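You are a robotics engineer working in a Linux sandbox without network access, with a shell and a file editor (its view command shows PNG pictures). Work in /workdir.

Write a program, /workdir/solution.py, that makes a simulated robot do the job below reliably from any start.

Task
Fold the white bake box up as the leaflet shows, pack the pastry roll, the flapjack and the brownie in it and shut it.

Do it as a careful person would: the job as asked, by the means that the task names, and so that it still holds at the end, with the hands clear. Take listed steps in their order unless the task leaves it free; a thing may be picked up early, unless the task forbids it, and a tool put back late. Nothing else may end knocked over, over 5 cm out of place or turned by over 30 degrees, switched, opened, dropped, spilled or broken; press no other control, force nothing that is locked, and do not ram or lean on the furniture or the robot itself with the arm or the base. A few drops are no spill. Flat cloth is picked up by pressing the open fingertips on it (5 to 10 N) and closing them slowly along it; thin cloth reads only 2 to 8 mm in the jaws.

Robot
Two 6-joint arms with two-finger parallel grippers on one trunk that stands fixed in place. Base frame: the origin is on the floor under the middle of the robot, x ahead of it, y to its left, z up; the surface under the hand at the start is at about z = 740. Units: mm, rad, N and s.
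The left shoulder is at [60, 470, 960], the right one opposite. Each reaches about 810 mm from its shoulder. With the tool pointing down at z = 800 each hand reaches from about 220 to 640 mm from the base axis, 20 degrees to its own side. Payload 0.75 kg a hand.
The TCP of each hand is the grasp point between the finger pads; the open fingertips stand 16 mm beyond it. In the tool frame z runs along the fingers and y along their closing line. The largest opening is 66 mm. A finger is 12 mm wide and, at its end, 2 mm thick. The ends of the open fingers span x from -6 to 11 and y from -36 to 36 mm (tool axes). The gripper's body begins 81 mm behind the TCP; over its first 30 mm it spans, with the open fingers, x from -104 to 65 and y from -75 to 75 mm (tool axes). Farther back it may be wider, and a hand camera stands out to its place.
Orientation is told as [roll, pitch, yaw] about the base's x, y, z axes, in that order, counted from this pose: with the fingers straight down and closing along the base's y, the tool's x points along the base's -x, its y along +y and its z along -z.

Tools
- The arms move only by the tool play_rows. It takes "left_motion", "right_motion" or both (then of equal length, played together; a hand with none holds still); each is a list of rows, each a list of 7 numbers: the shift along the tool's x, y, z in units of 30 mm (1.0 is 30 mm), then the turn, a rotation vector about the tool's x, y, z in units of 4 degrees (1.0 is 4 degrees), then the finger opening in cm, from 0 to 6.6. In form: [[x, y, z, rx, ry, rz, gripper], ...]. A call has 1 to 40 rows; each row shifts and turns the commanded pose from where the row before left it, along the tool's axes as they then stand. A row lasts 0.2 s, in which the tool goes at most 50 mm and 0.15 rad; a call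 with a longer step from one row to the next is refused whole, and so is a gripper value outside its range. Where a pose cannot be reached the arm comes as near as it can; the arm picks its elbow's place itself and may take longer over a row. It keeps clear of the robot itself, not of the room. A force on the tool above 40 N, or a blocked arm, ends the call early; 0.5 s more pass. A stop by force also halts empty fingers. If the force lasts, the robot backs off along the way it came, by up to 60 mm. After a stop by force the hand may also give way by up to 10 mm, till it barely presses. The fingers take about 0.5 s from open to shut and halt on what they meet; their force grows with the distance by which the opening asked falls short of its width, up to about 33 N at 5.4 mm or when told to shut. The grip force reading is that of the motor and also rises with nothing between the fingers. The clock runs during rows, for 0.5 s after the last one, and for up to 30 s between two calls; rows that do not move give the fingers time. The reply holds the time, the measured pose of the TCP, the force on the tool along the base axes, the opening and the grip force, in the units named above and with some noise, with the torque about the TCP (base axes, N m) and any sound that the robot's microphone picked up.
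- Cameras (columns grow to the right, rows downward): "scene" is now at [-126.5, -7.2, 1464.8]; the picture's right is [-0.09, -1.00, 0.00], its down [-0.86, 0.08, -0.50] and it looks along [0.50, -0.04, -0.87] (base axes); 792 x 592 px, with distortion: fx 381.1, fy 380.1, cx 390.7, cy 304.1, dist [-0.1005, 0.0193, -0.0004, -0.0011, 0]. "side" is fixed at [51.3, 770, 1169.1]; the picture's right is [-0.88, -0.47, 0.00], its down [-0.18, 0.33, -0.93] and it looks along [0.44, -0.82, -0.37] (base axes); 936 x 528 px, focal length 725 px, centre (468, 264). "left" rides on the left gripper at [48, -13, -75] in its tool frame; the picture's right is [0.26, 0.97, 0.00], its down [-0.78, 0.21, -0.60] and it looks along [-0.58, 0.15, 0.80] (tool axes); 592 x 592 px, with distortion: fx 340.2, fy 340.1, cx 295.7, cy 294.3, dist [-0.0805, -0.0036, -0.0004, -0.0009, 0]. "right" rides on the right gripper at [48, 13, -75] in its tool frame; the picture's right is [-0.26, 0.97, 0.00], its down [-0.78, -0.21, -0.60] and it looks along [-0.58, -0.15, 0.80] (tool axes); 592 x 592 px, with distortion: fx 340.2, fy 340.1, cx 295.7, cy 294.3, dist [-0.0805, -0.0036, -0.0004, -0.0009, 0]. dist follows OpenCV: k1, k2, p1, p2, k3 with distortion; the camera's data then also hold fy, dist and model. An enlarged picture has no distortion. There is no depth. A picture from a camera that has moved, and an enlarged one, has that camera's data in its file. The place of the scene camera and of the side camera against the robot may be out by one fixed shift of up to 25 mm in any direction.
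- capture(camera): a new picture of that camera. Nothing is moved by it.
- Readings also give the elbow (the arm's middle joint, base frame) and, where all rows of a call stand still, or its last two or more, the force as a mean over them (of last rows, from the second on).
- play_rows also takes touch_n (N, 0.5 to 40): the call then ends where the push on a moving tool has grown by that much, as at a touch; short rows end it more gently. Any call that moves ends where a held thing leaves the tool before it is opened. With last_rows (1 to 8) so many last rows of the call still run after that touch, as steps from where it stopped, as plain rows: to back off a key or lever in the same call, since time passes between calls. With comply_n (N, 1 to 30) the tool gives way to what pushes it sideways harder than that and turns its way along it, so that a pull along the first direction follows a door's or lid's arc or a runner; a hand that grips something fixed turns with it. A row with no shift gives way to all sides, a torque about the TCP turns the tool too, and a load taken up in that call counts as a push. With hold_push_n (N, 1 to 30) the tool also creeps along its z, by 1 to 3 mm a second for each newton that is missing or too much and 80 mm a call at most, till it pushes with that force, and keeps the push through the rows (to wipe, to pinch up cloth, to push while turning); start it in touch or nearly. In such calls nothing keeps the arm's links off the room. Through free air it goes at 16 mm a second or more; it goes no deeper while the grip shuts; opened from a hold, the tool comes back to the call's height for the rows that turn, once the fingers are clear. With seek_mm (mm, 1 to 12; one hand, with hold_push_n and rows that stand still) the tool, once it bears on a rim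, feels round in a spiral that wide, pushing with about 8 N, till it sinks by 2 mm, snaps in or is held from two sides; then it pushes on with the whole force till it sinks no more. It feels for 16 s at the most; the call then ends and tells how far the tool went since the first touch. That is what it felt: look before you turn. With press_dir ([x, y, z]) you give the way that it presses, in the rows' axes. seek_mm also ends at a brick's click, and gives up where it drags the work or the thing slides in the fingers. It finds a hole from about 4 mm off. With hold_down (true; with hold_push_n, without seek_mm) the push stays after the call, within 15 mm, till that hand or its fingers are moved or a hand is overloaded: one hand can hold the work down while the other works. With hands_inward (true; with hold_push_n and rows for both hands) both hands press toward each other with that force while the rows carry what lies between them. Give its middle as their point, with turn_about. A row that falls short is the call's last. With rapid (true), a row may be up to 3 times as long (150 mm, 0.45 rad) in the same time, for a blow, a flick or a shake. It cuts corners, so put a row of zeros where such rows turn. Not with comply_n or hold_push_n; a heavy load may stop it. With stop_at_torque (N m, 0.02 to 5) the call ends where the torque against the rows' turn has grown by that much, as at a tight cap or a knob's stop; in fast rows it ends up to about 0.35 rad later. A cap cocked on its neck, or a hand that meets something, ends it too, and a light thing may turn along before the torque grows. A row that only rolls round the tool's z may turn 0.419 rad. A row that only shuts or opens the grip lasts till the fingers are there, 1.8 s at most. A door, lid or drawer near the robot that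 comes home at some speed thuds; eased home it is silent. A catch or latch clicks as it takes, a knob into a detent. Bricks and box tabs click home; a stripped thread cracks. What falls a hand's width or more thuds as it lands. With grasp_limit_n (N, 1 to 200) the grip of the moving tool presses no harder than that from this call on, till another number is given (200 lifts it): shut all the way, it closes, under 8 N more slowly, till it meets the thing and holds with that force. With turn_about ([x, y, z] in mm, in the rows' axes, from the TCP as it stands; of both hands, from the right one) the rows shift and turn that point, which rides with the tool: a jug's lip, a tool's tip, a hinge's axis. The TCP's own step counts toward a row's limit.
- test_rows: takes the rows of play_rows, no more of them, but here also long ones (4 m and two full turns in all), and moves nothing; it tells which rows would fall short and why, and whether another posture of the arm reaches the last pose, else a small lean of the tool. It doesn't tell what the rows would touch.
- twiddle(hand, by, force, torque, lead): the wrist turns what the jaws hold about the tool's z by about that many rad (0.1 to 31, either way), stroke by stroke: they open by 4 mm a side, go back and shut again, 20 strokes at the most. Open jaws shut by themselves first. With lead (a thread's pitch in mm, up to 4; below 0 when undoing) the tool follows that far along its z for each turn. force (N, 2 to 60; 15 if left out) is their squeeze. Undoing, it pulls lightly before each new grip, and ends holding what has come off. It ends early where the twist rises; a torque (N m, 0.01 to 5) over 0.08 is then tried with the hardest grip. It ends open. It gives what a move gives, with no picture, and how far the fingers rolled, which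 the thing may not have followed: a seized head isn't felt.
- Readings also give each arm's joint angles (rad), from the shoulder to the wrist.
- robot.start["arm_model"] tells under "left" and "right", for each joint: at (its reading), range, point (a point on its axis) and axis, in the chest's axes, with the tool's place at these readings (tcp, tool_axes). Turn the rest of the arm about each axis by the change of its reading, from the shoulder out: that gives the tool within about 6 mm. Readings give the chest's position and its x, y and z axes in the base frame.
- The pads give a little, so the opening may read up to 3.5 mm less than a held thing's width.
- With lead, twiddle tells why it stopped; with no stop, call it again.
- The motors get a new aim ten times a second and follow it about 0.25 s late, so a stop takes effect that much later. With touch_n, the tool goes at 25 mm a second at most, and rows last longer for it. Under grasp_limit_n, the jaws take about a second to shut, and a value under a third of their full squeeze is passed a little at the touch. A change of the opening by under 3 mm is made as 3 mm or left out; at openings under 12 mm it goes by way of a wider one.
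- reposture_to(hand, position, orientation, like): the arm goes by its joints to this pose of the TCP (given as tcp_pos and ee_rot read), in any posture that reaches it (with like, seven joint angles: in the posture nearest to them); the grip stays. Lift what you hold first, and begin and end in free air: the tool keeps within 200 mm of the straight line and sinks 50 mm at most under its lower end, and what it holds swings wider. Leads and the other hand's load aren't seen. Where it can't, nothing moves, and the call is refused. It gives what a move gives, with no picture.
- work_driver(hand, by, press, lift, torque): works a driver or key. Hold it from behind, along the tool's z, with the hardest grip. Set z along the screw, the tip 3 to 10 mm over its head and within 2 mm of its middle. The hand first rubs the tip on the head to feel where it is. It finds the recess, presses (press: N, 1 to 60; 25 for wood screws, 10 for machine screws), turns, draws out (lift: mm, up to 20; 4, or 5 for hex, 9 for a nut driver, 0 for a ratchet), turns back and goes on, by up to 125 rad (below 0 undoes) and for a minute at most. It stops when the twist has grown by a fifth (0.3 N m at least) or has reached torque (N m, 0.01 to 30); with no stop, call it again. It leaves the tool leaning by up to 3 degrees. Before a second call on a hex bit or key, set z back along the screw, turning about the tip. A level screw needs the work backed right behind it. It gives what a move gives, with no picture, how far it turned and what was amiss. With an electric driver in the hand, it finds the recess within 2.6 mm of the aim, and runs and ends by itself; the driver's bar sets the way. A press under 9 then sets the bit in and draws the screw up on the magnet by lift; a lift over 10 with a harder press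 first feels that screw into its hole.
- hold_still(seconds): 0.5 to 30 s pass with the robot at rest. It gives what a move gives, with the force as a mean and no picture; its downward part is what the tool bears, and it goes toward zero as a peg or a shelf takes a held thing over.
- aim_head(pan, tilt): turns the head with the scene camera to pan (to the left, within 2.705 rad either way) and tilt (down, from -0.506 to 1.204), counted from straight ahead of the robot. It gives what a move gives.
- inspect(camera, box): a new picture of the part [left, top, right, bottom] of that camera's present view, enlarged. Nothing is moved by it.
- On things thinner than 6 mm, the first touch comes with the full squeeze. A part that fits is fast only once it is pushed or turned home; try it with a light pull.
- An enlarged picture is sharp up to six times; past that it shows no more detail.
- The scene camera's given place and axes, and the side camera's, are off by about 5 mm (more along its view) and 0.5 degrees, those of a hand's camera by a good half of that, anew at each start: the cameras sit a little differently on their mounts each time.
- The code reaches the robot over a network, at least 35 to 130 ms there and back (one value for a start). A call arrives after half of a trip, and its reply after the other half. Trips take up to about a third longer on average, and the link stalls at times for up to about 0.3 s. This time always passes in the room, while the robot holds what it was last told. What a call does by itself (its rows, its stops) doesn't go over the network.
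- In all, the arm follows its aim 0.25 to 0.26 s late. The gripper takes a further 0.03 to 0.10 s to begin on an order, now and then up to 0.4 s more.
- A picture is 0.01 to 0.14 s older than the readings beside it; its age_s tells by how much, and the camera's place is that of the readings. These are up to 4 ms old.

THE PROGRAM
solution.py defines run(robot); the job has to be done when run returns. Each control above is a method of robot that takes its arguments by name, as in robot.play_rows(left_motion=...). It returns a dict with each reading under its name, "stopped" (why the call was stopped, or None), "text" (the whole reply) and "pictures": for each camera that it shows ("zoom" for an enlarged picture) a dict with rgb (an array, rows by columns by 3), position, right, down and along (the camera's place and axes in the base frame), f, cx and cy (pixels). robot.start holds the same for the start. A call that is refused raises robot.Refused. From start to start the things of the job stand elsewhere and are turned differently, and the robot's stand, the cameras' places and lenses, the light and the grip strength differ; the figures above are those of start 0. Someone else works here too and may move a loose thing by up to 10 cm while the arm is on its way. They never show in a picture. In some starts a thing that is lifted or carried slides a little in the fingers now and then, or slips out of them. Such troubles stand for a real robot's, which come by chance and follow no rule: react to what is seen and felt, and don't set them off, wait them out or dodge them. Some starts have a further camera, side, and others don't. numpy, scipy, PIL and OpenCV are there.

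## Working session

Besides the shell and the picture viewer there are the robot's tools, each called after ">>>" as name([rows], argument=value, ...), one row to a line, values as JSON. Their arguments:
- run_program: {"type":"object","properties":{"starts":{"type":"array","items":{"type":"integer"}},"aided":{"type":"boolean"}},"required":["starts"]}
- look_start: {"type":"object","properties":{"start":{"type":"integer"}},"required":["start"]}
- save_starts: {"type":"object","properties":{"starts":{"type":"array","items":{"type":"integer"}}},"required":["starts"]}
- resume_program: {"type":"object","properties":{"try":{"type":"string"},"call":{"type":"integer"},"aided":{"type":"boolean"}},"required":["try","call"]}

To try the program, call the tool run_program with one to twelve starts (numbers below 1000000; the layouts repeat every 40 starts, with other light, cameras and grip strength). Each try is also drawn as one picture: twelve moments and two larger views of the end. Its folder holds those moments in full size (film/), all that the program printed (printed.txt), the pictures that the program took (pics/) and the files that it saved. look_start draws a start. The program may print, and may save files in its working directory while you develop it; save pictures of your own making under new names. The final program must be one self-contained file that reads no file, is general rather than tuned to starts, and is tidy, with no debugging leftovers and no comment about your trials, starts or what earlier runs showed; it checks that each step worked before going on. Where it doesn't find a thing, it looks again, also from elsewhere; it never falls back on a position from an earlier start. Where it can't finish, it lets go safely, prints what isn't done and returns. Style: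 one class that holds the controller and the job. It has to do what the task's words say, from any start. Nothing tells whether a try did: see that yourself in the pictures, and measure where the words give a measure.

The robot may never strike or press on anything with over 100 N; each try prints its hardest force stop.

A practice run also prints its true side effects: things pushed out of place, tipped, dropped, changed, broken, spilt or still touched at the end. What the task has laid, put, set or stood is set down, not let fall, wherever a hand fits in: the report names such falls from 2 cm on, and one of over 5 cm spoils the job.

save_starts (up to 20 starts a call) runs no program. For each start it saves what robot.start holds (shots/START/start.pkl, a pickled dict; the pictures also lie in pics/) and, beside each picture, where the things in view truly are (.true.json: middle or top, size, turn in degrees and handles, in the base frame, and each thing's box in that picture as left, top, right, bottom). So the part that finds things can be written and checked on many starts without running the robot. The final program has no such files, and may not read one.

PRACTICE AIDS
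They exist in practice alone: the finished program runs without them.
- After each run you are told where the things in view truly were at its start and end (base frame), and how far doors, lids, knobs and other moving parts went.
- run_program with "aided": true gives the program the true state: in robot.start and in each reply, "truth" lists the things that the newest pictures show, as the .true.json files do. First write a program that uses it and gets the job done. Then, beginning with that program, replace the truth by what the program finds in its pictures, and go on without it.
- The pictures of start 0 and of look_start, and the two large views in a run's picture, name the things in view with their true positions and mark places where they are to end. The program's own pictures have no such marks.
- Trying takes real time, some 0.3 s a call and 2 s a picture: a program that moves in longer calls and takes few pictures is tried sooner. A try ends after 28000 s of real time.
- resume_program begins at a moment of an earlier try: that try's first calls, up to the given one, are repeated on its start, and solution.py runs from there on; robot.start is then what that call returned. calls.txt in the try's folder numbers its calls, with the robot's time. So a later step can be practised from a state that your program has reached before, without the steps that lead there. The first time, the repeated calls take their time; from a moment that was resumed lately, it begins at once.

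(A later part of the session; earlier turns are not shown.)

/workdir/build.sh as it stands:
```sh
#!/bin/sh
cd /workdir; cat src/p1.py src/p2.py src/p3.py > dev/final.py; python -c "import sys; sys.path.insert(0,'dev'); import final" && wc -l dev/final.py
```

```bash
cd /workdir && cat dev/drop.py; cat lg; cat go.sh; for s in 22 3 12 6; do echo "=== $s"; ls runs/096_start$s; done
```

```text
"""Practice only: lets bakes go on the way, to try how they are picked up again."""
from wrap import *
class Watch(Lab):
    def truly(self):
        T={t['name']:t for t in self.last.get('truth',[])}
        return ' '.join(f"{n[:2]} {fmt(T[n]['centre'])} y{T[n]['yaw']:.0f} t{T[n]['tilt']}"+('' if tuple(T[n]['size'])==BAKES[n][:3] else f" SIZE{fmt(T[n]['size'])}") for n in BAKES if n in T)
    def sight_bake(self,name,heights):
        r=super().sight_bake(name,heights); t=self.known.get(name)
        self.note(f"  SIGHT {name[:2]} gap {self.gap(name,self.bakes[name]):.0f} mark {r[0]:.2f} h {r[2]}"+(f" true h {t['centre'][2]-744-BAKES[name][2]/2:.0f} tilt {t['tilt']} err {fmt(r[1][:2]-t['centre'][:2]-self.gauge[:2])},{wrap(r[1][2]-t['yaw'],90 if name=='brownie' else 180):.0f}" if t else ''))
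        return r
    def finger_places(self,name,place,turn,lean=38,height=0):
        r=super().finger_places(name,place,turn,lean,height)
        if sys._getframe(1).f_code.co_name=='put': self.note(f"  FINGERS cost {r[0]:.0f} along {(r[1]-place)@rz(place[2]+turn)[:,0]:.0f} open {r[2]} lean {lean}")
        return r
    def handier(self,name,place,held,lean,tilt):
        r=super().handier(name,place,held,lean,tilt); self.note(f'  HANDIER {fmt(r)} tilt {tilt}'); return r
    def take(self,tip,*a):
        super().take(tip,*a)
        if self.aim(LEFT)[2]-tip[2]>1: self.note(f'  BLOCKED {self.aim(LEFT)[2]-tip[2]:.0f} over, w{self.opening(LEFT):.0f}')
    def find_bakes(self,n):
        super().find_bakes(n); self.note('  TRUE '+self.truly())
class Sheet(Watch):
    def steps(self):
        S=super().steps()
        return S[:3]+[('calib',lambda:self.calibrate(RIGHT,LEFT)),('trial',self.trial)]
    def set_down(self,name,tip,tool):
        here,now=self.tip_pose(LEFT,self.goal[LEFT])
        self.carrying=name
        self.move(LEFT,(self.aim(LEFT)+40*EZ,),speed=50); self.rise(LEFT,82)
        if self.phase=='drop':
            other=self.bakes['brownie' if name=='flapjack' else 'flapjack']
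            spot=other[:2]+unit(self.home[name][:2]-other[:2])*self.rng.uniform(-15,50)+self.rng.uniform(-25,25,2)
            self.swing(LEFT,np.r_[spot,TABLE+82],rz(self.rng.uniform(-50,10))@now)
            self.carrying=False; self.move(LEFT,(None,None,66),(),()); self.phase='pick'; self.fallen.add(name); return
        self.carrying=False
        if self.opening(LEFT)<15: raise RuntimeError('nothing held')
        self.note(f'  LIFTED w{self.opening(LEFT):.0f}')
        best=min((self.holding(name,self.home[name]+t*EZ,38) for t in (0,180)),key=lambda p:np.linalg.norm(rotvec(p[1]@now.T))+9*(self.solve(LEFT,*p) is None))
        super().set_down(name,*best); self.phase='done'
    def trial(self):
        self.rng=np.random.default_rng(int(self.last['time']*10)); self.find_bakes('flapjack'); self.home=dict(self.bakes); res=[]
        for name in ['flapjack','pastry roll']*3:
            self.name,self.phase=name,'drop'; self.mark(); self.note(f'#### {name}'); n=0
            for _ in range(8):
                try:
                    self.find_bakes(name)
                    if self.phase=='done': break
                    n+=self.phase=='pick'; self.put(name)
                except self.troubles as e:
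                    self.note(f'TROUBLE {e}'); self.withdraw()
            res.append(f"{name[:2]}{n}{'' if self.phase=='done' else 'X'}"); self.note('#### result '+res[-1])
            if self.phase!='done': break
        print(*res)
class Whole(Watch):
    def set_down(self,name,tip,tool):
        let=self.__dict__.setdefault('let',set())
        if name in let: return super().set_down(name,tip,tool)
        let.add(name); rng=np.random.default_rng(int(self.last['time']*10)); u=rng.uniform(0.1,1)
        self.carrying=name
        self.move(LEFT,(self.aim(LEFT)+40*EZ,),speed=50); self.rise(LEFT,82)
        q=self.goal[LEFT]+u*(self.solve(LEFT,tip+70*EZ,tool)-self.goal[LEFT]); p,t=self.tip_pose(LEFT,q); p[2]=max(p[2],TABLE+82)
        self.swing(LEFT,p,t)
        self.move(LEFT,(None,None,66),(),()); self.squeeze(LEFT,0,5)
        self.note(f'#### {name} let go at {u:.2f}, box {fmt(self.local(p))}')
        raise RuntimeError(f'let go {name[:2]} {u:.2f}')
#!/bin/sh
# lg RUN [from] [to] [v]: log lines between calls; v also shows moves
f=$(ls -d /workdir/runs/$1 /workdir/runs/$1_* 2>/dev/null | tail -1)/log.txt
awk -v a=${2:-0} -v b=${3:-99999} -v v=${4:-q} '{n=substr($1,2)+0; if(n>=a&&n<=b&&(v=="v"||index($0,"    ~")==0)) print}' $f | sed 's/   */ /g' | if [ "$4" = v ]; then sed 's/ box [-0-9,]* err [-0-9,.]*//'; else cat; fi
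#!/bin/sh
# go.sh [args of go]: dev solution
cd /workdir; ./build.sh >/dev/null || exit 1
python dev/dry.py || exit 1
printf "import sys; sys.path.insert(0,'/workdir/dev')\nfrom wrap import *\ndef run(robot):\n    go(robot$1)\n" > solution.py
=== 22
calls.txt
colour1009.pkl
colour1015.pkl
colour1030.pkl
colour1036.pkl
colour1051.pkl
colour1059.pkl
colour1075.pkl
colour1081.pkl
colour1098.pkl
colour1106.pkl
colour1123.pkl
colour1129.pkl
colour1146.pkl
colour1151.pkl
colour1169.pkl
colour1174.pkl
colour1192.pkl
colour1197.pkl
colour1216.pkl
colour877.pkl
colour884.pkl
colour902.pkl
colour908.pkl
colour913.pkl
colour941.pkl
colour947.pkl
colour982.pkl
colour983.pkl
colour990.pkl
film
film.png
log.txt
look1008.pkl
look1029.pkl
look1050.pkl
look1074.pkl
look1097.pkl
look111.pkl
look1122.pkl
look1145.pkl
look115.pkl
look1168.pkl
look1191.pkl
look1215.pkl
look124.pkl
look191.pkl
look195.pkl
look204.pkl
look208.pkl
look223.pkl
look242.pkl
look259.pkl
look274.pkl
look287.pkl
look292.pkl
look301.pkl
look313.pkl
look322.pkl
look325.pkl
look334.pkl
look350.pkl
look359.pkl
look363.pkl
look372.pkl
look380.pkl
look399.pkl
look403.pkl
look426.pkl
look430.pkl
look439.pkl
look44.pkl
look443.pkl
look449.pkl
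look48.pkl
look480.pkl
look482.pkl
look486.pkl
look495.pkl
look499.pkl
look504.pkl
look537.pkl
look542.pkl
look555.pkl
look564.pkl
look568.pkl
look57.pkl
look584.pkl
look602.pkl
look61.pkl
look621.pkl
look634.pkl
look649.pkl
look654.pkl
look663.pkl
look667.pkl
look682.pkl
look687.pkl
look696.pkl
look700.pkl
look718.pkl
look735.pkl
look750.pkl
look763.pkl
look77.pkl
look779.pkl
look782.pkl
look798.pkl
look817.pkl
look835.pkl
look840.pkl
look849.pkl
look858.pkl
look876.pkl
look901.pkl
look940.pkl
look98.pkl
look981.pkl
mark0.pkl
mark1009.pkl
mark1030.pkl
mark1051.pkl
mark1075.pkl
mark1098.pkl
mark11.pkl
mark111.pkl
mark1123.pkl
mark1146.pkl
mark1169.pkl
mark1192.pkl
mark124.pkl
mark191.pkl
mark223.pkl
mark242.pkl
mark259.pkl
mark274.pkl
mark287.pkl
mark322.pkl
mark339.pkl
mark359.pkl
mark377.pkl
mark426.pkl
mark44.pkl
mark482.pkl
mark537.pkl
mark551.pkl
mark57.pkl
mark584.pkl
mark602.pkl
mark621.pkl
mark634.pkl
mark649.pkl
mark682.pkl
mark718.pkl
mark735.pkl
mark750.pkl
mark763.pkl
mark77.pkl
mark779.pkl
mark798.pkl
mark817.pkl
mark835.pkl
mark876.pkl
mark877.pkl
mark902.pkl
mark941.pkl
mark98.pkl
mark982.pkl
mark983.pkl
pics
printed.txt
solution.py
trace.txt
=== 3
calls.txt
colour1000.pkl
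colour1002.pkl
colour1003.pkl
colour1020.pkl
colour1025.pkl
colour1027.pkl
colour1028.pkl
colour1046.pkl
colour1051.pkl
colour1063.pkl
colour1064.pkl
colour1065.pkl
colour810.pkl
colour817.pkl
colour835.pkl
colour842.pkl
colour863.pkl
colour864.pkl
colour871.pkl
colour889.pkl
colour896.pkl
colour901.pkl
colour937.pkl
colour938.pkl
colour939.pkl
colour955.pkl
colour974.pkl
colour975.pkl
colour993.pkl
colour998.pkl
colour999.pkl
film
film.png
log.txt
look1001.pkl
look1026.pkl
look1062.pkl
look113.pkl
look128.pkl
look131.pkl
look140.pkl
look144.pkl
look157.pkl
look161.pkl
look170.pkl
look174.pkl
look183.pkl
look253.pkl
look257.pkl
look266.pkl
look270.pkl
look285.pkl
look302.pkl
look315.pkl
look319.pkl
look328.pkl
look340.pkl
look349.pkl
look352.pkl
look361.pkl
look377.pkl
look386.pkl
look390.pkl
look399.pkl
look407.pkl
look422.pkl
look440.pkl
look444.pkl
look469.pkl
look47.pkl
look473.pkl
look482.pkl
look486.pkl
look492.pkl
look51.pkl
look532.pkl
look537.pkl
look550.pkl
look559.pkl
look563.pkl
look578.pkl
look597.pkl
look60.pkl
look610.pkl
look625.pkl
look630.pkl
look639.pkl
look64.pkl
look643.pkl
look658.pkl
look675.pkl
look688.pkl
look703.pkl
look707.pkl
look716.pkl
look719.pkl
look736.pkl
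look755.pkl
look768.pkl
look773.pkl
look782.pkl
look791.pkl
look809.pkl
look81.pkl
look834.pkl
look862.pkl
look888.pkl
look936.pkl
look97.pkl
look973.pkl
mark0.pkl
mark1002.pkl
mark1027.pkl
mark113.pkl
mark12.pkl
mark128.pkl
mark157.pkl
mark170.pkl
mark183.pkl
mark253.pkl
mark285.pkl
mark302.pkl
mark315.pkl
mark349.pkl
mark366.pkl
mark386.pkl
mark404.pkl
mark422.pkl
mark469.pkl
mark47.pkl
mark532.pkl
mark546.pkl
mark578.pkl
mark597.pkl
mark60.pkl
mark610.pkl
mark625.pkl
mark658.pkl
mark675.pkl
mark688.pkl
mark703.pkl
mark736.pkl
mark755.pkl
mark768.pkl
mark809.pkl
mark81.pkl
mark810.pkl
mark835.pkl
mark863.pkl
mark864.pkl
mark889.pkl
mark937.pkl
mark938.pkl
mark97.pkl
mark974.pkl
pics
printed.txt
solution.py
trace.txt
=== 12
calls.txt
colour760.pkl
colour765.pkl
colour784.pkl
colour789.pkl
colour794.pkl
colour810.pkl
colour816.pkl
colour821.pkl
colour837.pkl
colour844.pkl
colour849.pkl
colour865.pkl
colour872.pkl
colour908.pkl
colour909.pkl
colour916.pkl
film
film.png
log.txt
look110.pkl
look123.pkl
look127.pkl
look136.pkl
look202.pkl
look206.pkl
look215.pkl
look219.pkl
look236.pkl
look255.pkl
look273.pkl
look286.pkl
look291.pkl
look300.pkl
look312.pkl
look321.pkl
look324.pkl
look333.pkl
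look348.pkl
look357.pkl
look361.pkl
look370.pkl
look379.pkl
look396.pkl
look400.pkl
look41.pkl
look425.pkl
look429.pkl
look438.pkl
look442.pkl
look447.pkl
look46.pkl
look492.pkl
look497.pkl
look509.pkl
look518.pkl
look522.pkl
look539.pkl
look558.pkl
look56.pkl
look571.pkl
look586.pkl
look591.pkl
look60.pkl
look600.pkl
look604.pkl
look621.pkl
look639.pkl
look652.pkl
look667.pkl
look670.pkl
look687.pkl
look70.pkl
look707.pkl
look720.pkl
look725.pkl
look734.pkl
look74.pkl
look741.pkl
look759.pkl
look783.pkl
look809.pkl
look836.pkl
look864.pkl
look907.pkl
look91.pkl
mark0.pkl
mark110.pkl
mark12.pkl
mark123.pkl
mark136.pkl
mark202.pkl
mark236.pkl
mark255.pkl
mark273.pkl
mark286.pkl
mark321.pkl
mark338.pkl
mark357.pkl
mark375.pkl
mark41.pkl
mark425.pkl
mark492.pkl
mark505.pkl
mark539.pkl
mark558.pkl
mark56.pkl
mark571.pkl
mark586.pkl
mark621.pkl
mark639.pkl
mark652.pkl
mark667.pkl
mark687.pkl
mark70.pkl
mark707.pkl
mark720.pkl
mark759.pkl
mark760.pkl
mark784.pkl
mark810.pkl
mark837.pkl
mark865.pkl
mark908.pkl
mark909.pkl
mark91.pkl
pics
printed.txt
solution.py
trace.txt
=== 6
calls.txt
colour797.pkl
colour804.pkl
colour824.pkl
colour829.pkl
colour861.pkl
colour862.pkl
colour863.pkl
colour864.pkl
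film
film.png
log.txt
look109.pkl
look122.pkl
look126.pkl
look135.pkl
look200.pkl
look204.pkl
look221.pkl
look240.pkl
look255.pkl
look260.pkl
look269.pkl
look273.pkl
look290.pkl
look303.pkl
look315.pkl
look324.pkl
look327.pkl
look336.pkl
look352.pkl
look361.pkl
look365.pkl
look374.pkl
look382.pkl
look399.pkl
look403.pkl
look41.pkl
look427.pkl
look431.pkl
look440.pkl
look444.pkl
look448.pkl
look45.pkl
look488.pkl
look493.pkl
look504.pkl
look513.pkl
look517.pkl
look534.pkl
look552.pkl
look56.pkl
look564.pkl
look577.pkl
look591.pkl
look596.pkl
look60.pkl
look605.pkl
look609.pkl
look627.pkl
look644.pkl
look661.pkl
look674.pkl
look690.pkl
look694.pkl
look703.pkl
look706.pkl
look723.pkl
look74.pkl
look742.pkl
look755.pkl
look760.pkl
look769.pkl
look77.pkl
look778.pkl
look796.pkl
look823.pkl
look86.pkl
look860.pkl
look90.pkl
mark0.pkl
mark109.pkl
mark12.pkl
mark122.pkl
mark135.pkl
mark200.pkl
mark221.pkl
mark240.pkl
mark255.pkl
mark290.pkl
mark303.pkl
mark324.pkl
mark341.pkl
mark361.pkl
mark379.pkl
mark41.pkl
mark427.pkl
mark488.pkl
mark500.pkl
mark534.pkl
mark552.pkl
mark56.pkl
mark564.pkl
mark577.pkl
mark591.pkl
mark627.pkl
mark644.pkl
mark661.pkl
mark674.pkl
mark690.pkl
mark723.pkl
mark74.pkl
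mark742.pkl
mark755.pkl
mark796.pkl
mark797.pkl
mark824.pkl
mark861.pkl
pics
printed.txt
solution.py
trace.txt
```

```bash
cd /workdir && ./lg 096_start22 876 1120 | grep -v '^\s*$' | cut -c1-200 | head -90
```

```text
[876] look ba .97/.97/.97: box 362,-138,18 err -2,1,0.1 ba33 li-2(0) LW90
[876] = end: box 362,-138,18 err -2,1,0.1 ba33 li-2(0) fl53 LBE90 LW90 RS89 RBE89 RW92
[876] === 15 pack the pastry roll t=2008
[877] bakes pa 142,312,85 (err -3,0,0) fl 130,239,77 (err -4,1,1) br 115,163,89 (err -6,1,-0)
[877] truly pa 143,313,85 fl 131,238,76 br 119,161,89
[877] TRUE pa 402,203,758 y13 t0 fl 414,129,755 y4 t0 br 426,52,756 y17 t0
[877] * try (pack)
[884] SIGHT pa gap 32 mark 1.57 h 0 true h 0 tilt 0 err 1,-1,0
[884] FINGERS cost 0 along 0 open 62 lean 30
[892] #### pastry roll let go at 0.36, box 109,181,82
[892] TROUBLE let go pa 0.36
[901] look .97/.97: box 362,-138,18 err -1,1,0.1
[902] bakes pa 102,202,77 (err 5,-5,0 tilt 28) fl 129,240,72 (err -3,-1,-2) br 117,165,4 (err -4,5,5)
[902] truly pa 98,209,77 fl 131,241,74 br 119,160,89
[902] TRUE pa 391,91,771 y5 t28 fl 413,131,755 y2 t0 br 426,51,756 y17 t0
[902] * try (pack)
[908] SIGHT pa gap -15 mark 0.77 h 0 true h 13 tilt 28 err 7,-6,0
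[913] bakes pa 99,204,64 (err 1,-4,-13 tilt 28) fl 132,240,73 (err -1,-0,-1) br 115,163,85 (err -6,2,-4)
[913] truly pa 98,209,77 fl 131,241,74 br 119,160,89
[913] TRUE pa 391,91,771 y5 t28 fl 413,131,755 y2 t0 br 426,51,756 y17 t0
[916] FINGERS cost 27 along -29 open 62 lean 30
[916] HANDIER -30,0,0 tilt 0
[940] look .97/.97: box 362,-138,18 err -1,1,0.1
[941] bakes pa 86,209,76 (err 11,3,-1 tilt 27) fl 111,240,74 (err -3,-1,-0) br 92,158,83 (err -3,1,-3)
[941] truly pa 74,211,77 fl 112,241,74 br 94,157,86
[941] TRUE pa 368,85,769 y5 t27 fl 395,126,755 y2 t0 br 403,40,756 y14 t0
[941] * try (pack)
[947] SIGHT pa gap -3 mark 1.47 h 0 true h 11 tilt 27 err 14,-3,-1
[947] FINGERS cost 42 along 0 open 52 lean 30
[960] STOP stopped in row 2 (left hand): the held thing left the tool; the commanded pose is now the measured one
[964] BLOCKED 16 over, w34
[981] look .97/.97: box 362,-139,18 err -1,1,0.2
[982] bakes pa -40,6,1 (err -2,0,1) fl 112,244,77 (err -4,1,2) br 92,156,81 (err -4,0,-3)
[982] truly pa -39,6,0 fl 113,243,75 br 94,156,84
[982] TRUE pa 323,-145,757 y-72 t0 fl 396,127,755 y3 t0 br 404,39,756 y12 t0
[982] = end: box 362,-139,18 err -1,1,0.2 ba32 li-2(0) fl53 LBE90 LW90 RS89 RBE89 RW92
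[982] === 16 pack the flapjack t=2242
[983] bakes pa -40,6,-0 (err -2,0,-0) fl 114,243,76 (err -2,2,1) br 93,156,82 (err -3,1,-2)
[983] truly pa -39,6,0 fl 113,243,75 br 94,156,84
[983] TRUE pa 323,-145,757 y-72 t0 fl 396,127,755 y3 t0 br 404,39,756 y12 t0
[983] * try (pack)
[990] SIGHT fl gap 43 mark 2.17 h 0 true h 0 tilt 0 err -2,-1,1
[990] FINGERS cost 0 along 0 open 60 lean 30
[998] #### flapjack let go at 0.54, box 87,97,82
[998] TROUBLE let go fl 0.54
[1008] look .97/.97: box 363,-140,17 err -2,1,0.5
[1009] bakes pa -40,6,2 (err -2,1,2) fl 70,100,87 (err -5,1,0) br 91,159,81 (err -4,1,-3)
[1009] truly pa -40,6,0 fl 72,99,87 br 92,159,85
[1009] TRUE pa 323,-146,757 y-73 t0 fl 403,-24,751 y14 t0 br 404,39,756 y12 t0
[1009] * try (pack)
[1015] SIGHT fl gap 4 mark 1.48 h 0 true h -4 tilt 0 err -4,-2,0
[1015] FINGERS cost 70 along 0 open 50 lean 30
[1022] BLOCKED 45 over, w0
[1029] look .96/.96: box 363,-140,17 err -2,1,0.4
[1030] bakes pa -40,6,1 (err -2,1,1) fl 69,100,87 (err -5,1,0) br 90,161,81 (err -4,2,-4)
[1030] truly pa -40,6,0 fl 72,99,87 br 92,159,85
[1030] TRUE pa 323,-146,757 y-73 t0 fl 403,-24,751 y14 t0 br 404,39,756 y12 t0
[1030] * try (pack)
[1036] SIGHT fl gap 4 mark 1.74 h 0 true h -4 tilt 0 err -4,-2,0
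[1036] FINGERS cost 69 along 0 open 50 lean 30
[1043] BLOCKED 45 over, w0
[1050] look .97/.97: box 363,-141,17 err -2,1,0.1
[1051] bakes pa -41,6,0 (err -3,1,0) fl 68,101,87 (err -5,1,0) br 88,162,80 (err -5,2,-5)
[1051] truly pa -40,6,0 fl 72,100,87 br 91,160,85
[1051] TRUE pa 324,-147,757 y-73 t0 fl 403,-24,751 y14 t0 br 404,39,756 y12 t0
[1051] * try (pack)
[1059] SIGHT fl gap 5 mark 1.76 h 0 true h -4 tilt 0 err -4,-2,0
[1059] FINGERS cost 65 along 0 open 50 lean 30
[1067] BLOCKED 44 over, w0
[1074] look .98/.98: box 364,-141,16 err -2,1,0.4
[1075] bakes pa -40,6,1 (err -2,1,1) fl 67,102,88 (err -5,1,1) br 87,162,82 (err -4,1,-4)
[1075] truly pa -39,6,-0 fl 70,102,88 br 88,162,86
[1075] TRUE pa 325,-147,757 y-74 t0 fl 403,-24,751 y14 t0 br 404,39,756 y12 t0
[1075] * try (pack)
[1081] SIGHT fl gap 7 mark 1.64 h 0 true h -4 tilt 0 err -4,-2,1
[1081] FINGERS cost 59 along 0 open 50 lean 30
[1090] BLOCKED 38 over, w0
[1097] look .97/.97: box 364,-142,16 err -2,1,0.2
[1098] bakes pa -40,6,-0 (err -2,1,0) fl 66,103,88 (err -6,1,1) br 85,164,82 (err -5,1,-3)
[1098] truly pa -39,6,-0 fl 70,103,88 br 88,163,86
[1098] TRUE pa 325,-147,757 y-74 t0 fl 403,-24,751 y14 t0 br 404,39,756 y12 t0
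[1098] * try (pack)
[1106] SIGHT fl gap 8 mark 1.72 h 0 true h -4 tilt 0 err -4,-2,1
[1106] FINGERS cost 57 along 0 open 50 lean 30
[1115] BLOCKED 36 over, w0
```

```bash
cd /workdir && ./lg 096_start3 809 1100 | grep -v '^\s*$' | cut -c1-200 | head -110
```

```text
[809] look ba .97/.97/.97: box 364,-131,19 err -6,-6,-0.7 ba32 LW90
[809] = end: box 364,-131,19 err -6,-6,-0.7 ba32 fl58 LBE89 LW90 RS89 RBE89 RW91
[809] === 15 pack the pastry roll t=1850
[810] bakes pa 288,393,64 (err -1,-9,-1) fl 254,326,57 (err 0,-10,-0) br 213,258,73 (err -4,-10,4)
[810] truly pa 289,393,65 fl 253,328,56 br 216,260,69
[810] TRUE pa 509,335,758 y-6 t0 fl 496,262,755 y-15 t0 br 483,185,756 y-2 t0
[810] * try (pack)
[817] SIGHT pa gap 33 mark 1.82 h 0 true h 0 tilt 0 err 8,-3,-1
[817] FINGERS cost 0 along 0 open 62 lean 30
[825] #### pastry roll let go at 0.45, box 223,173,86
[825] TROUBLE let go pa 0.45
[834] look .97/.97: box 364,-131,19 err -6,-6,-0.7
[835] bakes pa 218,172,42 (err 1,-12,2 tilt 8) fl 252,326,56 (err -1,-10,-1) br 213,258,71 (err -4,-10,1)
[835] truly pa 216,176,40 fl 253,328,56 br 216,260,69
[835] TRUE pa 510,106,759 y-31 t8 fl 496,262,755 y-15 t0 br 483,185,756 y-2 t0
[835] * try (pack)
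[842] SIGHT pa gap 22 mark 1.55 h 0 true h 1 tilt 8 err 8,-6,2
[842] FINGERS cost 0 along 0 open 62 lean 30
[862] look .96/.96: box 364,-131,19 err -6,-6,-0.7
[863] bakes pa -42,1,-1 (err -6,-5,-1) fl 252,326,56 (err -1,-10,-1) br 214,260,74 (err -4,-8,4)
[863] truly pa -42,1,-0 fl 253,328,56 br 216,260,69
[863] TRUE pa 324,-144,757 y-71 t0 fl 496,262,755 y-15 t0 br 483,185,756 y-2 t0
[863] = end: box 364,-131,19 err -6,-6,-0.7 ba31 fl58 LBE89 LW90 RS89 RBE89 RW91
[863] === 16 pack the flapjack t=1975
[864] bakes pa -42,1,0 (err -6,-5,-1) fl 252,327,57 (err -2,-10,1) br 213,258,71 (err -4,-10,1)
[864] truly pa -42,1,-0 fl 253,328,56 br 216,260,69
[864] TRUE pa 324,-144,757 y-71 t0 fl 496,262,755 y-15 t0 br 483,185,756 y-2 t0
[864] * try (pack)
[871] SIGHT fl gap 26 mark 2.31 h 0 true h 0 tilt 0 err 5,-3,1
[871] FINGERS cost 0 along 0 open 60 lean 30
[879] #### flapjack let go at 0.23, box 246,237,85
[879] TROUBLE let go fl 0.23
[888] look .96/.96: box 364,-131,19 err -6,-6,-0.7
[889] bakes pa -42,1,0 (err -6,-5,-0) fl 271,234,28 (err 11,-5,-12 tilt 20) br 222,258,77 (err 5,-6,7)
[889] truly pa -42,1,-0 fl 258,235,40 br 215,259,69
[889] TRUE pa 324,-144,757 y-71 t0 fl 531,175,771 y-31 t20 br 483,184,756 y-2 t0
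[889] * try (pack)
[896] SIGHT fl gap -13 mark 1.27 h 0 true h 16 tilt 20 err 17,-3,-12
[901] bakes pa -42,1,-0 (err -6,-5,-1) fl 271,233,28 (err 11,-5,-13 tilt 20) br 216,259,79 (err -1,-7,10)
[901] truly pa -42,1,-0 fl 258,235,40 br 215,259,69
[901] TRUE pa 324,-144,757 y-71 t0 fl 531,175,771 y-31 t20 br 483,184,756 y-2 t0
[903] FINGERS cost 4 along 0 open 60 lean 30
[936] look .96/.96: box 364,-131,19 err -6,-6,-0.7
[937] bakes pa -42,1,1 (err -6,-5,-0) fl 35,-9,5 (err -10,-9,-1) br 213,261,75 (err -4,-11,3)
[937] truly pa -42,1,-0 fl 40,-7,6 br 216,263,72
[937] TRUE pa 324,-144,757 y-71 t0 fl 404,-125,754 y-65 t0 br 482,188,756 y1 t0
[937] = end: box 364,-131,19 err -6,-6,-0.7 ba31 fl58 LBE89 LW90 RS89 RBE89 RW91
[937] === 17 pack the brownie t=2134
[938] bakes pa -42,1,-0 (err -6,-5,-1) fl 34,-1,5 (err -13,-2,-2) br 212,261,75 (err -4,-11,2)
[938] truly pa -42,1,-0 fl 40,-7,6 br 216,263,72
[938] TRUE pa 324,-144,757 y-71 t0 fl 404,-125,754 y-65 t0 br 482,188,756 y1 t0
[938] * try (pack)
[939] bakes pa -41,1,0 (err -6,-5,-1) fl 34,-1,5 (err -13,-2,-1) br 213,261,76 (err -4,-11,4)
[939] truly pa -42,1,-0 fl 40,-7,6 br 216,263,72
[939] TRUE pa 324,-144,757 y-71 t0 fl 404,-125,754 y-65 t0 br 482,188,756 y1 t0
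[955] SIGHT br gap 157 mark 2.64 h 0 true h 0 tilt 0 err 5,-4,4
[955] FINGERS cost 0 along 0 open 66 lean 30
[963] #### brownie let go at 0.65, box 107,64,82
[963] TROUBLE let go br 0.65
[973] look .87/.87: est 358,-137,18
[974] bakes pa -59,1,2 fl 50,-9,4 br 509,523,-66
[974] TRUE 
[974] * try (pack)
[975] bakes pa -58,1,2 fl 50,-9,4 br 509,522,-67
[975] TRUE 
[993] SIGHT br gap 416 mark -0.75 h 0
[1000] bakes pa 52,-14,4 fl 50,-2,4 br 488,520,-67
[1000] TRUE 
[1001] look .87/.87: est 358,-137,18
[1002] bakes pa -60,1,1 fl 50,-9,4 br 482,516,-72
[1002] TRUE 
[1002] * try (pack)
[1003] bakes pa -60,0,1 fl 50,-2,4 br 482,516,-72
[1003] TRUE 
[1020] SIGHT br gap 411 mark -0.58 h 0
[1025] bakes pa -60,0,1 fl 55,-7,3 br 477,511,-74
[1025] TRUE 
[1026] look .88/.88: est 358,-137,18
[1027] bakes pa -60,1,1 fl 55,-7,4 br 477,511,-74
[1027] TRUE 
[1027] * try (pack)
[1028] bakes pa -60,0,1 fl 52,0,3 br 477,511,-74
[1028] TRUE 
[1046] SIGHT br gap 407 mark -0.64 h 0
[1051] bakes pa -60,1,2 fl 52,-2,4 br 478,512,-73
[1051] TRUE 
[1053] FINGERS cost 0 along 0 open 66 lean 30
[1062] look .87/.87: est 358,-137,18
[1065] bakes pa 54,-13,2 fl 52,-6,3 br 478,512,-73
```

```bash
cd /workdir && ./lg 096_start12 759 1100 | grep -v '^\s*$' | cut -c1-200 | head -70; echo; ./lg 096_start6 796 1100 | grep -v '^\s*$' | cut -c1-200 | head -40
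```

```text
[759] look ba .97/.97/.97: box 358,-137,19 err 5,-0,0.2 ba32 LW90
[759] = end: box 358,-137,19 err 5,-0,0.2 ba32 fl57 LW90 RS89 RBE89 RW92
[759] === 15 pack the pastry roll t=1730
[760] bakes pa 207,253,-28 (err 6,-2,-1) fl 143,293,-36 (err 5,-1,-0) br 74,335,68 (err 3,-1,1)
[760] truly pa 206,256,-27 fl 142,295,-36 br 76,336,-23
[760] TRUE pa 469,172,758 y-98 t0 fl 396,188,755 y-107 t0 br 320,205,756 y-94 t0
[760] * try (pack)
[765] SIGHT pa gap 33 mark 1.73 h 0 true h 0 tilt 0 err 0,-2,-1
[765] FINGERS cost 0 along 0 open 62 lean 30
[773] #### pastry roll let go at 0.58, box 99,88,82
[773] TROUBLE let go pa 0.58
[783] look .97/.97: box 358,-138,19 err 5,0,0.1
[784] bakes pa 123,100,16 (err 30,-3,27 tilt 38) fl 142,294,-36 (err 5,-2,-0) br 75,335,-23 (err 4,-2,0)
[784] truly pa 101,111,-11 fl 142,296,-36 br 76,337,-23
[784] TRUE pa 417,0,782 y-82 t38 fl 396,188,755 y-107 t0 br 320,205,756 y-94 t0
[784] * try (pack)
[789] SIGHT pa gap 14 mark 0.64 h 0 true h 24 tilt 38 err 23,-4,27
[794] bakes pa 124,98,16 (err 31,-4,27 tilt 38) fl 142,295,-36 (err 5,-1,-0) br 74,336,67 (err 3,-1,-0)
[794] truly pa 101,111,-11 fl 142,296,-36 br 76,337,-23
[794] TRUE pa 417,0,782 y-82 t38 fl 396,188,755 y-107 t0 br 320,205,756 y-94 t0
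[797] FINGERS cost 0 along 0 open 62 lean 30
[802] BLOCKED 67 over, w0
[809] look .97/.97: box 358,-138,19 err 5,0,0.1
[810] bakes pa 117,100,27 (err 25,-8,38 tilt 37) fl 143,294,-36 (err 5,-1,-0) br 77,336,67 (err 6,-1,-0)
[810] truly pa 101,114,-11 fl 142,296,-36 br 76,337,-23
[810] TRUE pa 416,3,781 y-82 t37 fl 396,188,755 y-107 t0 br 320,205,756 y-94 t0
[810] * try (pack)
[816] SIGHT pa gap 12 mark 0.62 h 0 true h 23 tilt 37 err 20,-7,38
[821] bakes pa 117,101,27 (err 24,-8,38 tilt 37) fl 143,294,-36 (err 5,-1,-0) br 75,335,-23 (err 4,-2,-0)
[821] truly pa 101,114,-11 fl 142,296,-36 br 76,337,-23
[821] TRUE pa 416,3,781 y-82 t37 fl 396,188,755 y-107 t0 br 320,205,756 y-94 t0
[824] FINGERS cost 0 along 0 open 62 lean 30
[829] BLOCKED 68 over, w0
[836] look .97/.97: box 358,-138,19 err 5,0,0.0
[837] bakes pa 121,111,13 (err 27,-3,23 tilt 34) fl 142,295,-36 (err 5,-1,-0) br 75,335,-21 (err 5,-1,2)
[837] truly pa 102,120,-10 fl 142,296,-36 br 76,337,-23
[837] TRUE pa 415,9,779 y-81 t34 fl 396,188,755 y-107 t0 br 320,205,756 y-94 t0
[837] * try (pack)
[844] SIGHT pa gap 16 mark 0.77 h 0 true h 21 tilt 34 err 22,-4,23
[849] bakes pa 120,111,10 (err 26,-3,20 tilt 34) fl 142,295,-36 (err 5,-1,-0) br 75,335,-23 (err 4,-2,-0)
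[849] truly pa 102,120,-10 fl 142,296,-36 br 76,337,-23
[849] TRUE pa 415,9,779 y-81 t34 fl 396,188,755 y-107 t0 br 320,205,756 y-94 t0
[852] FINGERS cost 0 along 0 open 62 lean 45
[864] look .97/.97: box 372,-149,19 err 5,0,0.3 ba30
[865] bakes pa 99,129,-2 (err -5,0,-1) fl 134,309,-37 (err 5,-1,-0) br 67,350,-22 (err 4,-2,1)
[865] truly pa 108,127,-1 fl 133,311,-36 br 67,352,-23
[865] TRUE pa 433,6,747 y-72 t0 fl 396,188,755 y-107 t0 br 320,205,756 y-94 t0
[865] * try (pack)
[872] SIGHT pa gap 4 mark 1.56 h 0 true h -11 tilt 0 err -6,-1,-1
[872] FINGERS cost 0 along 0 open 62 lean 30
[894] TROUBLE the left hand cannot reach [ 342. -170. 753.]
[896] STOP stopped in row 2 (left hand): the force on the tool changed by as much as was asked; the commanded pose now lies on the row's line, as far along as the tool got
[907] look .97/.97: box 372,-149,19 err 5,0,0.3
[908] bakes pa -48,12,-2 (err -4,7,-1) fl 134,309,-37 (err 5,-1,-0) br 67,350,-21 (err 4,-1,2)
[908] truly pa -41,3,-0 fl 133,311,-36 br 67,352,-23
[908] TRUE pa 332,-160,750 y-71 t0 fl 396,188,755 y-107 t0 br 320,205,756 y-94 t0
[908] = end: box 372,-149,19 err 5,0,0.3 ba30 fl57 LBE89 LW90 RS89 RBE89 RW92
[908] === 16 pack the flapjack t=2116
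[909] bakes pa -48,12,-2 (err -4,6,-2) fl 134,309,-37 (err 5,-1,-0) br 67,350,-23 (err 4,-2,0)
[909] truly pa -41,3,-0 fl 133,311,-36 br 67,352,-23
[909] TRUE pa 332,-160,750 y-71 t0 fl 396,188,755 y-107 t0 br 320,205,756 y-94 t0
[909] * try (pack)
[916] SIGHT fl gap 27 mark 2.13 h 0 true h 0 tilt 0 err -0,-1,-0
[916] FINGERS cost 0 along 0 open 60 lean 30

[796] look ba .94/.97/.97: box 366,-136,18 err -6,-1,0.1 ba34 LW90
[796] = end: box 366,-136,18 err -6,-1,0.1 ba34 fl51 LW90 RS89 RBE90 RW88
[796] === 15 pack the pastry roll t=1784
[797] bakes pa 86,399,-26 (err -8,-1,2) fl 151,358,-37 (err -6,-1,-0) br 216,318,68 (err -7,-1,3)
[797] truly pa 87,399,-28 fl 150,359,-37 br 217,318,-24
[797] TRUE pa 324,270,758 y80 t0 fl 396,252,755 y71 t0 br 472,234,756 y84 t0
[797] * try (pack)
[804] SIGHT pa gap 32 mark 1.72 h 0 true h 0 tilt 0 err -1,-2,2
[804] FINGERS cost 0 along 0 open 62 lean 30
[813] #### pastry roll let go at 0.87, box 10,34,82
[813] TROUBLE let go pa 0.87
[823] look .97/.97: box 366,-136,18 err -6,-1,0.1
[824] bakes pa 145,354,-34 (err 21,360,-28 tilt 32) fl 168,381,-37 (err 4,25,-0) br 215,317,-24 (err -8,-2,0)
[824] truly pa 6,20,-6 fl 150,359,-37 br 217,318,-24
[824] TRUE pa 365,-115,782 y102 t32 fl 396,252,755 y71 t0 br 472,234,756 y84 t0
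[824] * try (pack)
[829] SIGHT pa gap -19 mark 1.98 h 0 true h 24 tilt 32 err 28,357,-28
[829] FINGERS cost 0 along 0 open 62 lean 30
[860] look .97/.97: box 366,-134,18 err -6,-1,0.2
[861] bakes pa -44,7,-1 (err -54,-31,3 tilt 32) fl 167,379,-37 (err 72,427,-34) br 214,317,67 (err -9,-1,1)
[861] truly pa 11,20,-4 fl -41,-3,-3 br 215,317,-24
[861] TRUE pa 370,-112,781 y104 t32 fl 328,-150,754 y105 t0 br 472,234,756 y84 t0
[861] = end: box 366,-134,18 err -6,-1,0.2 ba33 fl51 LW90 RS89 RBE90 RW88
[861] === 16 pack the flapjack t=1927
[864] bakes pa -46,-5,-3 (err -52,-42,1 tilt 32) fl 167,379,-37 (err 72,427,-34) br 222,322,41 (err -2,6,-25)
[864] truly pa 11,20,-4 fl -41,-3,-3 br 215,317,-24
```

```bash
cd /workdir && cat runs/096_start3/printed.txt | tail -8; ls runs/096_start3/pics | tail -12; cat dev/nominal.py; cat dev/evalsearch.py; cat dev/cload.py; sed -n 1,200p dev/wrap.py | cut -c1-220
```

```text
[825] trying again, as let go pa 0.45
[879] trying again, as let go fl 0.23
[963] trying again, as let go br 0.65
[1065] stopped, as the brownie is not to be seen; not done: pack the brownie, shut the lid
ended at step 17 call 1069 time 2470.0
933_left.json
933_left.png
950_zoom.json
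950_zoom.png
951_zoom.json
951_zoom.png
958_left.json
958_left.png
963_zoom.json
963_zoom.png
999_zoom.json
999_zoom.png
import sys,glob,json,time; sys.path.insert(0,'/workdir/dev')
from final import *
import final_093 as old
class J(BakeBoxJob):
    def __init__(s): s.offset={h:np.zeros(6) for h in HANDS}; s.bakes={}; s.box=np.array(FOR_PACKING,float)
class O(old.BakeBoxJob):
    def __init__(s): s.offset={h:np.zeros(6) for h in HANDS}
j,o=J(),O(); T=0; gaps=[]
for k in range(40):
    tr={}
    for f in glob.glob(f'shots/{k}/pics/*.true.json'):
        d=json.load(open(f)); d=d if isinstance(d,list) else d.get('things',d)
        for t in d:
            if t['name'] in BAKES: tr[t['name']]=np.array([*t['centre'][:2],t['yaw']],float)
    j.bakes=dict(tr)
    for n in BAKES:
        if n not in tr: print(k,'no',n); continue
        p=tr[n]; t=time.time(); c,turn,skew,lean,tilt=j.grasp(n,p); T=max(T,time.time()-t)
        c0,t0,l0,ti0=o.grasp(n,p); cc,spot,op=j.finger_places(n,p,turn,lean); gaps.append(j.gap(n,p))
        if cc>0 or (turn+skew,lean,tilt)!=(t0,l0,ti0): print(k,n,np.round(p),'crowd',round(cc,1),'along',round(np.linalg.norm(spot-p)),'open',op,(turn+skew,lean,tilt),(t0,l0,ti0),'gap',round(gaps[-1]))
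        j.bakes[n]=np.array([*j.world(BAKES[n][5])[:2],j.box[2]-90])
print('time',T,'gaps',np.round(np.sort(gaps)[:10]))
import sys,re,time; sys.path.insert(0,'/workdir/dev')
from cload import *
import final_093 as old
from multiprocessing import Pool
cv2.setNumThreads(1)
def one(f):
    d=pickle.load(open(f,'rb'))
    if d['view'][0]['camera']!='scene': return
    if not any(t and (t['tilt']>5 or t['foot_top_z'][0]>747) for t in d['truth'].values()) and hash(f[-6:])%4: return
    d,pic,cam=load(f); out=[]
    t=time.time(); new=search_bakes((pic,cam),{n for n,t in d['truth'].items() if t and n!='brownie' and (t['tilt']>5 or t['foot_top_z'][0]>747)}); t=time.time()-t; was=old.search_bakes((pic,cam))
    for n,tr in d['truth'].items():
        if not tr: continue
        c=np.array(tr['centre']); foot=tr['foot_top_z'][0]-744
        app=c[:2]+(c[:2]-cam[0][:2])*max(foot,0)/(cam[0][2]-c[2])
        e=[(r[n][:2]-app if n in r else np.array([999,0])) for r in (was,new)]
        out.append((f[5:-4].replace('/colour',':'),n,tr['tilt'],foot,e[0],e[1],t))
    return out
fs=sorted(sum((glob.glob(f'runs/{r}_*/colour*.pkl') for r in sys.argv[1:]),[]))
with Pool(4) as p: R=[x for r in p.map(one,fs[::int(__import__('os').environ.get('EVERY',1))]) if r for x in r]
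pickle.dump(R,open('/tmp/evalsearch.pkl','wb'))
runs={}
for r in R:
    if np.abs(r[4]).max()<25 and r[2]<3: runs.setdefault(r[0].split(':')[0],[]).append(r[4])
G={k:np.median(v,0) for k,v in runs.items()}
for label,test in (('flat',lambda r:(r[2]<10 or r[2]>170) and r[3]<3),('side',lambda r:70<r[2]<110 and r[3]<5),('other',lambda r:not((r[2]<10 or r[2]>170) and r[3]<3) and not(70<r[2]<110 and r[3]<5))):
    for n in BAKES:
        S=[r for r in R if test(r) and r[1]==n]
        if not S: continue
        E=np.array([[np.linalg.norm(r[k]-G[r[0].split(':')[0]]) for k in (4,5)] for r in S])
        print(label,n,len(S),'old/new: median',np.round(np.median(E,0),1),'>8:',(E>8).sum(0),'>20:',(E>20).sum(0),'missed',(E>500).sum(0),'worse:',[(r[0],round(e[0]),round(e[1])) for r,e in zip(S,E) if e[1]>e[0]+3][:5])
print('time',max(r[6] for r in R))
import sys,glob,pickle,cv2,numpy as np
sys.path.insert(0,'/workdir/dev')
from final import *
def load(f):
    d=pickle.load(open(f,'rb')); pic,cam,png=d['view']; pic=dict(pic); pic['rgb']=cv2.imdecode(png,1); prepare(pic)
    card,wood=d['tints']; rgb=cv2.GaussianBlur(pic['smooth'],(0,0),1)
    pic['tints']=((tints(rgb)-card)*WOOD.sum()/(wood-card).sum()).astype(np.float32)
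    black=(rgb[...,0]<0.28*np.percentile(rgb[...,0],95))&(pic['tints'][...,0]<0.2)
    pic['unhidden']=1-(black&(pic['clear']<0.5)).astype(np.float32)
    return d,pic,cam
"""Development wrapper: logs estimates against the truth, saves marks to resume from."""
import sys, pickle, time, traceback, os
sys.path.insert(0,'/workdir/dev')
from final import *
import final
np.set_printoptions(precision=0,suppress=True,linewidth=200)
TRUE={'front':'front wall','top':'wall top','inner':'inner wall','back':'back wall','lid':'lid','flap':'lid flap','left wing':'left lid wing','right wing':'right lid wing'}
ABBR={n:''.join(w[0] for w in n.split()).upper() if ' ' in n else n[:2] for n in HINGES}
def fmt(v): return ','.join(f'{x:.0f}' for x in v)
class Lab(BakeBoxJob):
    first=0; until=99; cheat=0
    def __init__(self,robot):
        super().__init__(robot); self.calls=0; self.known={}; self.shown={}; self.step=0; self.file=open('log.txt','w'); self.looks=[]; self.depth=[]; self.pending=[]
    def note(self,s): print(f'[{self.calls}] {s}',file=self.file,flush=True)
    def call(self,name,**a):
        self.calls+=1
        try: r=super().call(name,**a)
        except self.robot.Refused as e: self.note(f'REFUSED {name} {str(e)[:200]}'); raise
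        if 'truth' in r: self.known={t['name']:t for t in r['truth']}
        for l in r.get('text','').split('\n'):
            if re.search('heard|short|reach',l): self.note('  <> '+l[:200])
        h='left' if 'left_motion' in a or a.get('hand')=='left' else 'right'
        if name in('play_rows','reposture_to'):
            with open('trace.txt','a') as f: print(self.calls,name[:4],h[0],len(a.get(h+'_motion',())),'q',np.round(self.read_joints(h),3).tolist(),'sent-q',np.round((self.sent[h]-self.read_joints(h))*1000).astype(int).t
        if r.get('stopped'): self.note('  STOP '+str(r['stopped'])[:200])
        return r
    def tang(self,n):
        t=self.known.get('white bake box '+TRUE.get(n,n)); return np.nan if t is None else t['now']
    def true_box(self):
        T={t['name']:t for t in self.last.get('truth',[])}
        if 'white bake box' not in T: return None
        b=T['white bake box']; A=[(0,0)]; B=[b['centre'][:2]]
        for k,v in {'right side':(-91.5,0),'left side':(91.5,0),'front wall':(0,74),'back wall':(0,-74)}.items():
            if 'white bake box '+k in T: A.append(v); B.append(T['white bake box '+k]['pivot'][:2])
        A=np.array(A,float);B=np.array(B,float); a=A-A.mean(0); bb=B-B.mean(0)
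        yaw=np.degrees(np.arctan2((a[:,0]*bb[:,1]-a[:,1]*bb[:,0]).sum(),(a*bb).sum())) if len(A)>1 else b['yaw']-180
        return np.array([*(B.mean(0)-rz(yaw)[:2,:2]@A.mean(0)),yaw+wrap(b['yaw']-yaw,180)/2])
    def say(self,tag,*hands,every=False):
        s=tag+':'; b=self.true_box()
        if b is not None:
            d=self.box-b; s+=f" box {fmt(b)} err {d[0]:.0f},{d[1]:.0f},{wrap(d[2]):.1f}"+(f" TILT{self.known['white bake box']['tilt']}" if self.known['white bake box']['tilt'] else '')
        else: s+=f' est {fmt(self.box)}'
        for n in HINGES:
            t,e,k=self.tang(n),self.angle[n],(n if hands else n+'*')
            if np.isnan(t):
                if not hands and abs(e-self.shown.get(k,0))>1.5: s+=f' {ABBR[n]}({e:.0f})'; self.shown[k]=e
            elif abs(t-self.shown.get(k,0))>1.5 or (not hands and abs(t-e)>4) or (every and abs(t)>1):
                s+=f" {ABBR[n]}{t:.0f}"+(f"({e:.0f})" if not hands and abs(t-e)>1.5 else ''); self.shown[n]=self.shown[k]=t
        for h in hands:
            s+=f" | {h[0]} {fmt(self.local(self.aim(h)))} lag {fmt(self.lag(h)@rz(self.box[2]))} w{self.opening(h):.0f} g{self.last[h+'_finger_force']:.0f}"
        self.note(s)
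    def play(self,hand,steps,**o):
        try: super().play(hand,steps,**o)
        finally:
            f=sys._getframe(1); names=[]
            while f and len(names)<4: names.append(f.f_code.co_name); f=f.f_back
            if 'settle' not in names: self.say('    ~'+'<'.join([n for n in names if n not in('move','inner','play','logged','act','<lambda>','insist','lock_front')][:2]),hand)
    fine=()
    def move(self,hand,*points,**o):
        if len(points)>2 and sys._getframe(1).f_code.co_name in self.fine:
            for p in points: super().move(hand,p,**o)
        else: super().move(hand,*points,**o)
    def view(self,camera,*a):
        v=super().view(camera,*a)
        self.pending.append(({k:x for k,x in v[0].items() if k not in('white','clear','smooth','rgb')},v[1],cv2.imencode('.png',v[0]['rgb'])[1])); self.pending=self.pending[-3:]
        return v
    def fit(self,views,state,slack):
        r=super().fit(views,state,slack); self.shares=getattr(self,'shares',[])+[r[2]]; return r
    def look(self,*hinges,hand=None):
        self.pending=[]; self.shares=[]; before=self.state(); doubt=dict(self.doubt)
        ok=super().look(*hinges,hand=hand)
        self.say(f"  look{'' if ok else ' FAILED'} {' '.join(ABBR[h] for h in hinges)} {(hand or '')[:1]} {'/'.join(f'{s:.2f}'[1:] if s<.995 else '1' for s in self.shares)}")
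        b=self.true_box()
        pickle.dump(dict(views=self.pending,before=before,doubt=doubt,hinges=hinges,hand=hand,after=self.state(),ok=ok,true=np.r_[self.box if b is None else b,[self.tang(n) for n in HINGES]]),open(f'look{self.calls}.pkl'
        if self.cheat and b is not None:
            wrong=[n for n in HINGES if abs(self.tang(n)-self.angle[n])>self.cheat]
            for n in wrong: self.expect(n,self.tang(n),2.)
            e=self.box-b-getattr(self,'gauge',np.array([-8,2.5,-0.2])); e[2]=wrap(e[2])
            if not ok or np.abs(e*[1,1,2]).max()>self.cheat: self.box=self.box-e; wrong.append('base')
            if wrong: self.note('  CHEAT '+' '.join(ABBR.get(n,n) for n in wrong))
            return True
        return ok
    def colour_view(self,camera,*zoom):
        v=super().colour_view(camera,*zoom)
        pickle.dump(dict(view=self.pending[-1],tints=self.tints[camera],truth={n:self.known.get(n) for n in BAKES},state=self.state(),bakes=self.bakes),open(f'colour{self.calls}.pkl','wb'))
        return v
    def find_bakes(self,wanted):
        try: super().find_bakes(wanted)
        finally:
            s='  bakes'
            for n,p in self.bakes.items():
                s+=f' {n[:2]} {fmt(self.local(placed(ZERO,p))[:2])},{wrap(p[2]-self.box[2]-90,180):.0f}'; t=self.known.get(n)
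                if t: s+=f" (err {fmt(p[:2]-t['centre'][:2])},{wrap(p[2]-t['yaw'],90 if n=='brownie' else 180):.0f}"+(f" tilt {t['tilt']}" if t['tilt']>3 else '')+')'
            self.note(s); b=self.true_box()
            if b is not None:
                T={t['name']:t for t in self.last.get('truth',[])}
                self.note('  truly '+' '.join(f"{n[:2]} {fmt((np.array(T[n]['centre'][:2])-b[:2])@rz(b[2])[:2,:2])},{wrap(T[n]['yaw']-b[2]-90,180):.0f}" for n in BAKES if n in T))
    def adjust(self,matches,fingers):
        super().adjust(matches,fingers)
        self.note('  calib '+' '.join(f"{m['pic']['camera'][0]}{len(m['points'])}" for m in matches)+' fingers '+str([len(f['points']) for f in fingers.values()]))
        for h in fingers: self.note(f"   {h} off {np.round(np.degrees(self.offset[h]),1).tolist()} cam {np.round(self.cam_error[h][:3],1).tolist()}")
        if self.true_box() is not None: self.gauge=self.box-self.true_box(); self.gauge[2]=wrap(self.gauge[2])
        self.say(f"   scene {fmt(self.cam_error['scene'][:3])}")
    def mark(self):
        d={k:v for k,v in self.__dict__.items() if k not in('robot','file','troubles','pending','first','until','cheat','fine')}
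        d['last']={k:v for k,v in self.last.items() if k!='pictures'}
        d['scene']=self.scene and {k:v for k,v in self.scene.items() if k not in('white','clear','smooth','tints','unhidden')}
        if d['scene']: d['scene']['rgb']=np.zeros(self.scene['rgb'].shape[:2]+(0,),np.uint8)
        pickle.dump(d,open(f'mark{self.calls}.pkl','wb'))
    def restore(self,run,call):
        import glob
        self.__dict__.update(pickle.load(open(glob.glob(f'/workdir/runs/{run}*/mark{call}.pkl')[0],'rb'))); self.first=self.step
        if self.__dict__.pop('fresh',0):
            self.last=self.robot.start
            for h in HANDS: self.resync(h)
    def insist(self,done,act,tries=4,measure=None):
        def logged():
            self.mark(); self.note(f'* try ({getattr(act,"__qualname__","").replace("BakeBoxJob.","").split(".")[0]})')
            try: act()
            except self.troubles as e: self.note(f'TROUBLE {e}'); raise
        return super().insist(done,logged,tries,measure)
    def steps(self):
        def logged(k,name,f):
            def g():
                self.step=k; self.mark(); self.note(f"=== {k} {name} t={self.last['time']:.0f}"); f(); self.say('= end',every=True); self.step=k+1; self.mark()
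            return name,g
        return [logged(k,*s) for k,s in enumerate(super().steps()) if self.first<=k<=self.until]
def go(robot,resume=None,until=99,cls=Lab,cheat=0,fine=()):
    j=cls(robot)
    if isinstance(resume,list):
        import glob
        def miss(r):
            m=pickle.load(open(glob.glob(f'/workdir/runs/{r[0]}*/mark{r[1]}.pkl')[0],'rb'))['last']
            return abs(m['time']-robot.start['time'])+np.abs(np.array(m['right_tcp_pos'])-robot.start['right_tcp_pos']).sum()
        resume=min(resume,key=miss)
    if resume: j.restore(*resume)
    j.until=until; j.cheat=cheat; j.fine=fine
    final.print=lambda s:None if s.startswith('done') else print(f'[{j.calls}]',s)
    try: j.work()
    except Exception: traceback.print_exc(file=sys.stdout)
    print('ended at step',j.step,'call',j.calls,'time',j.last['time'])
```

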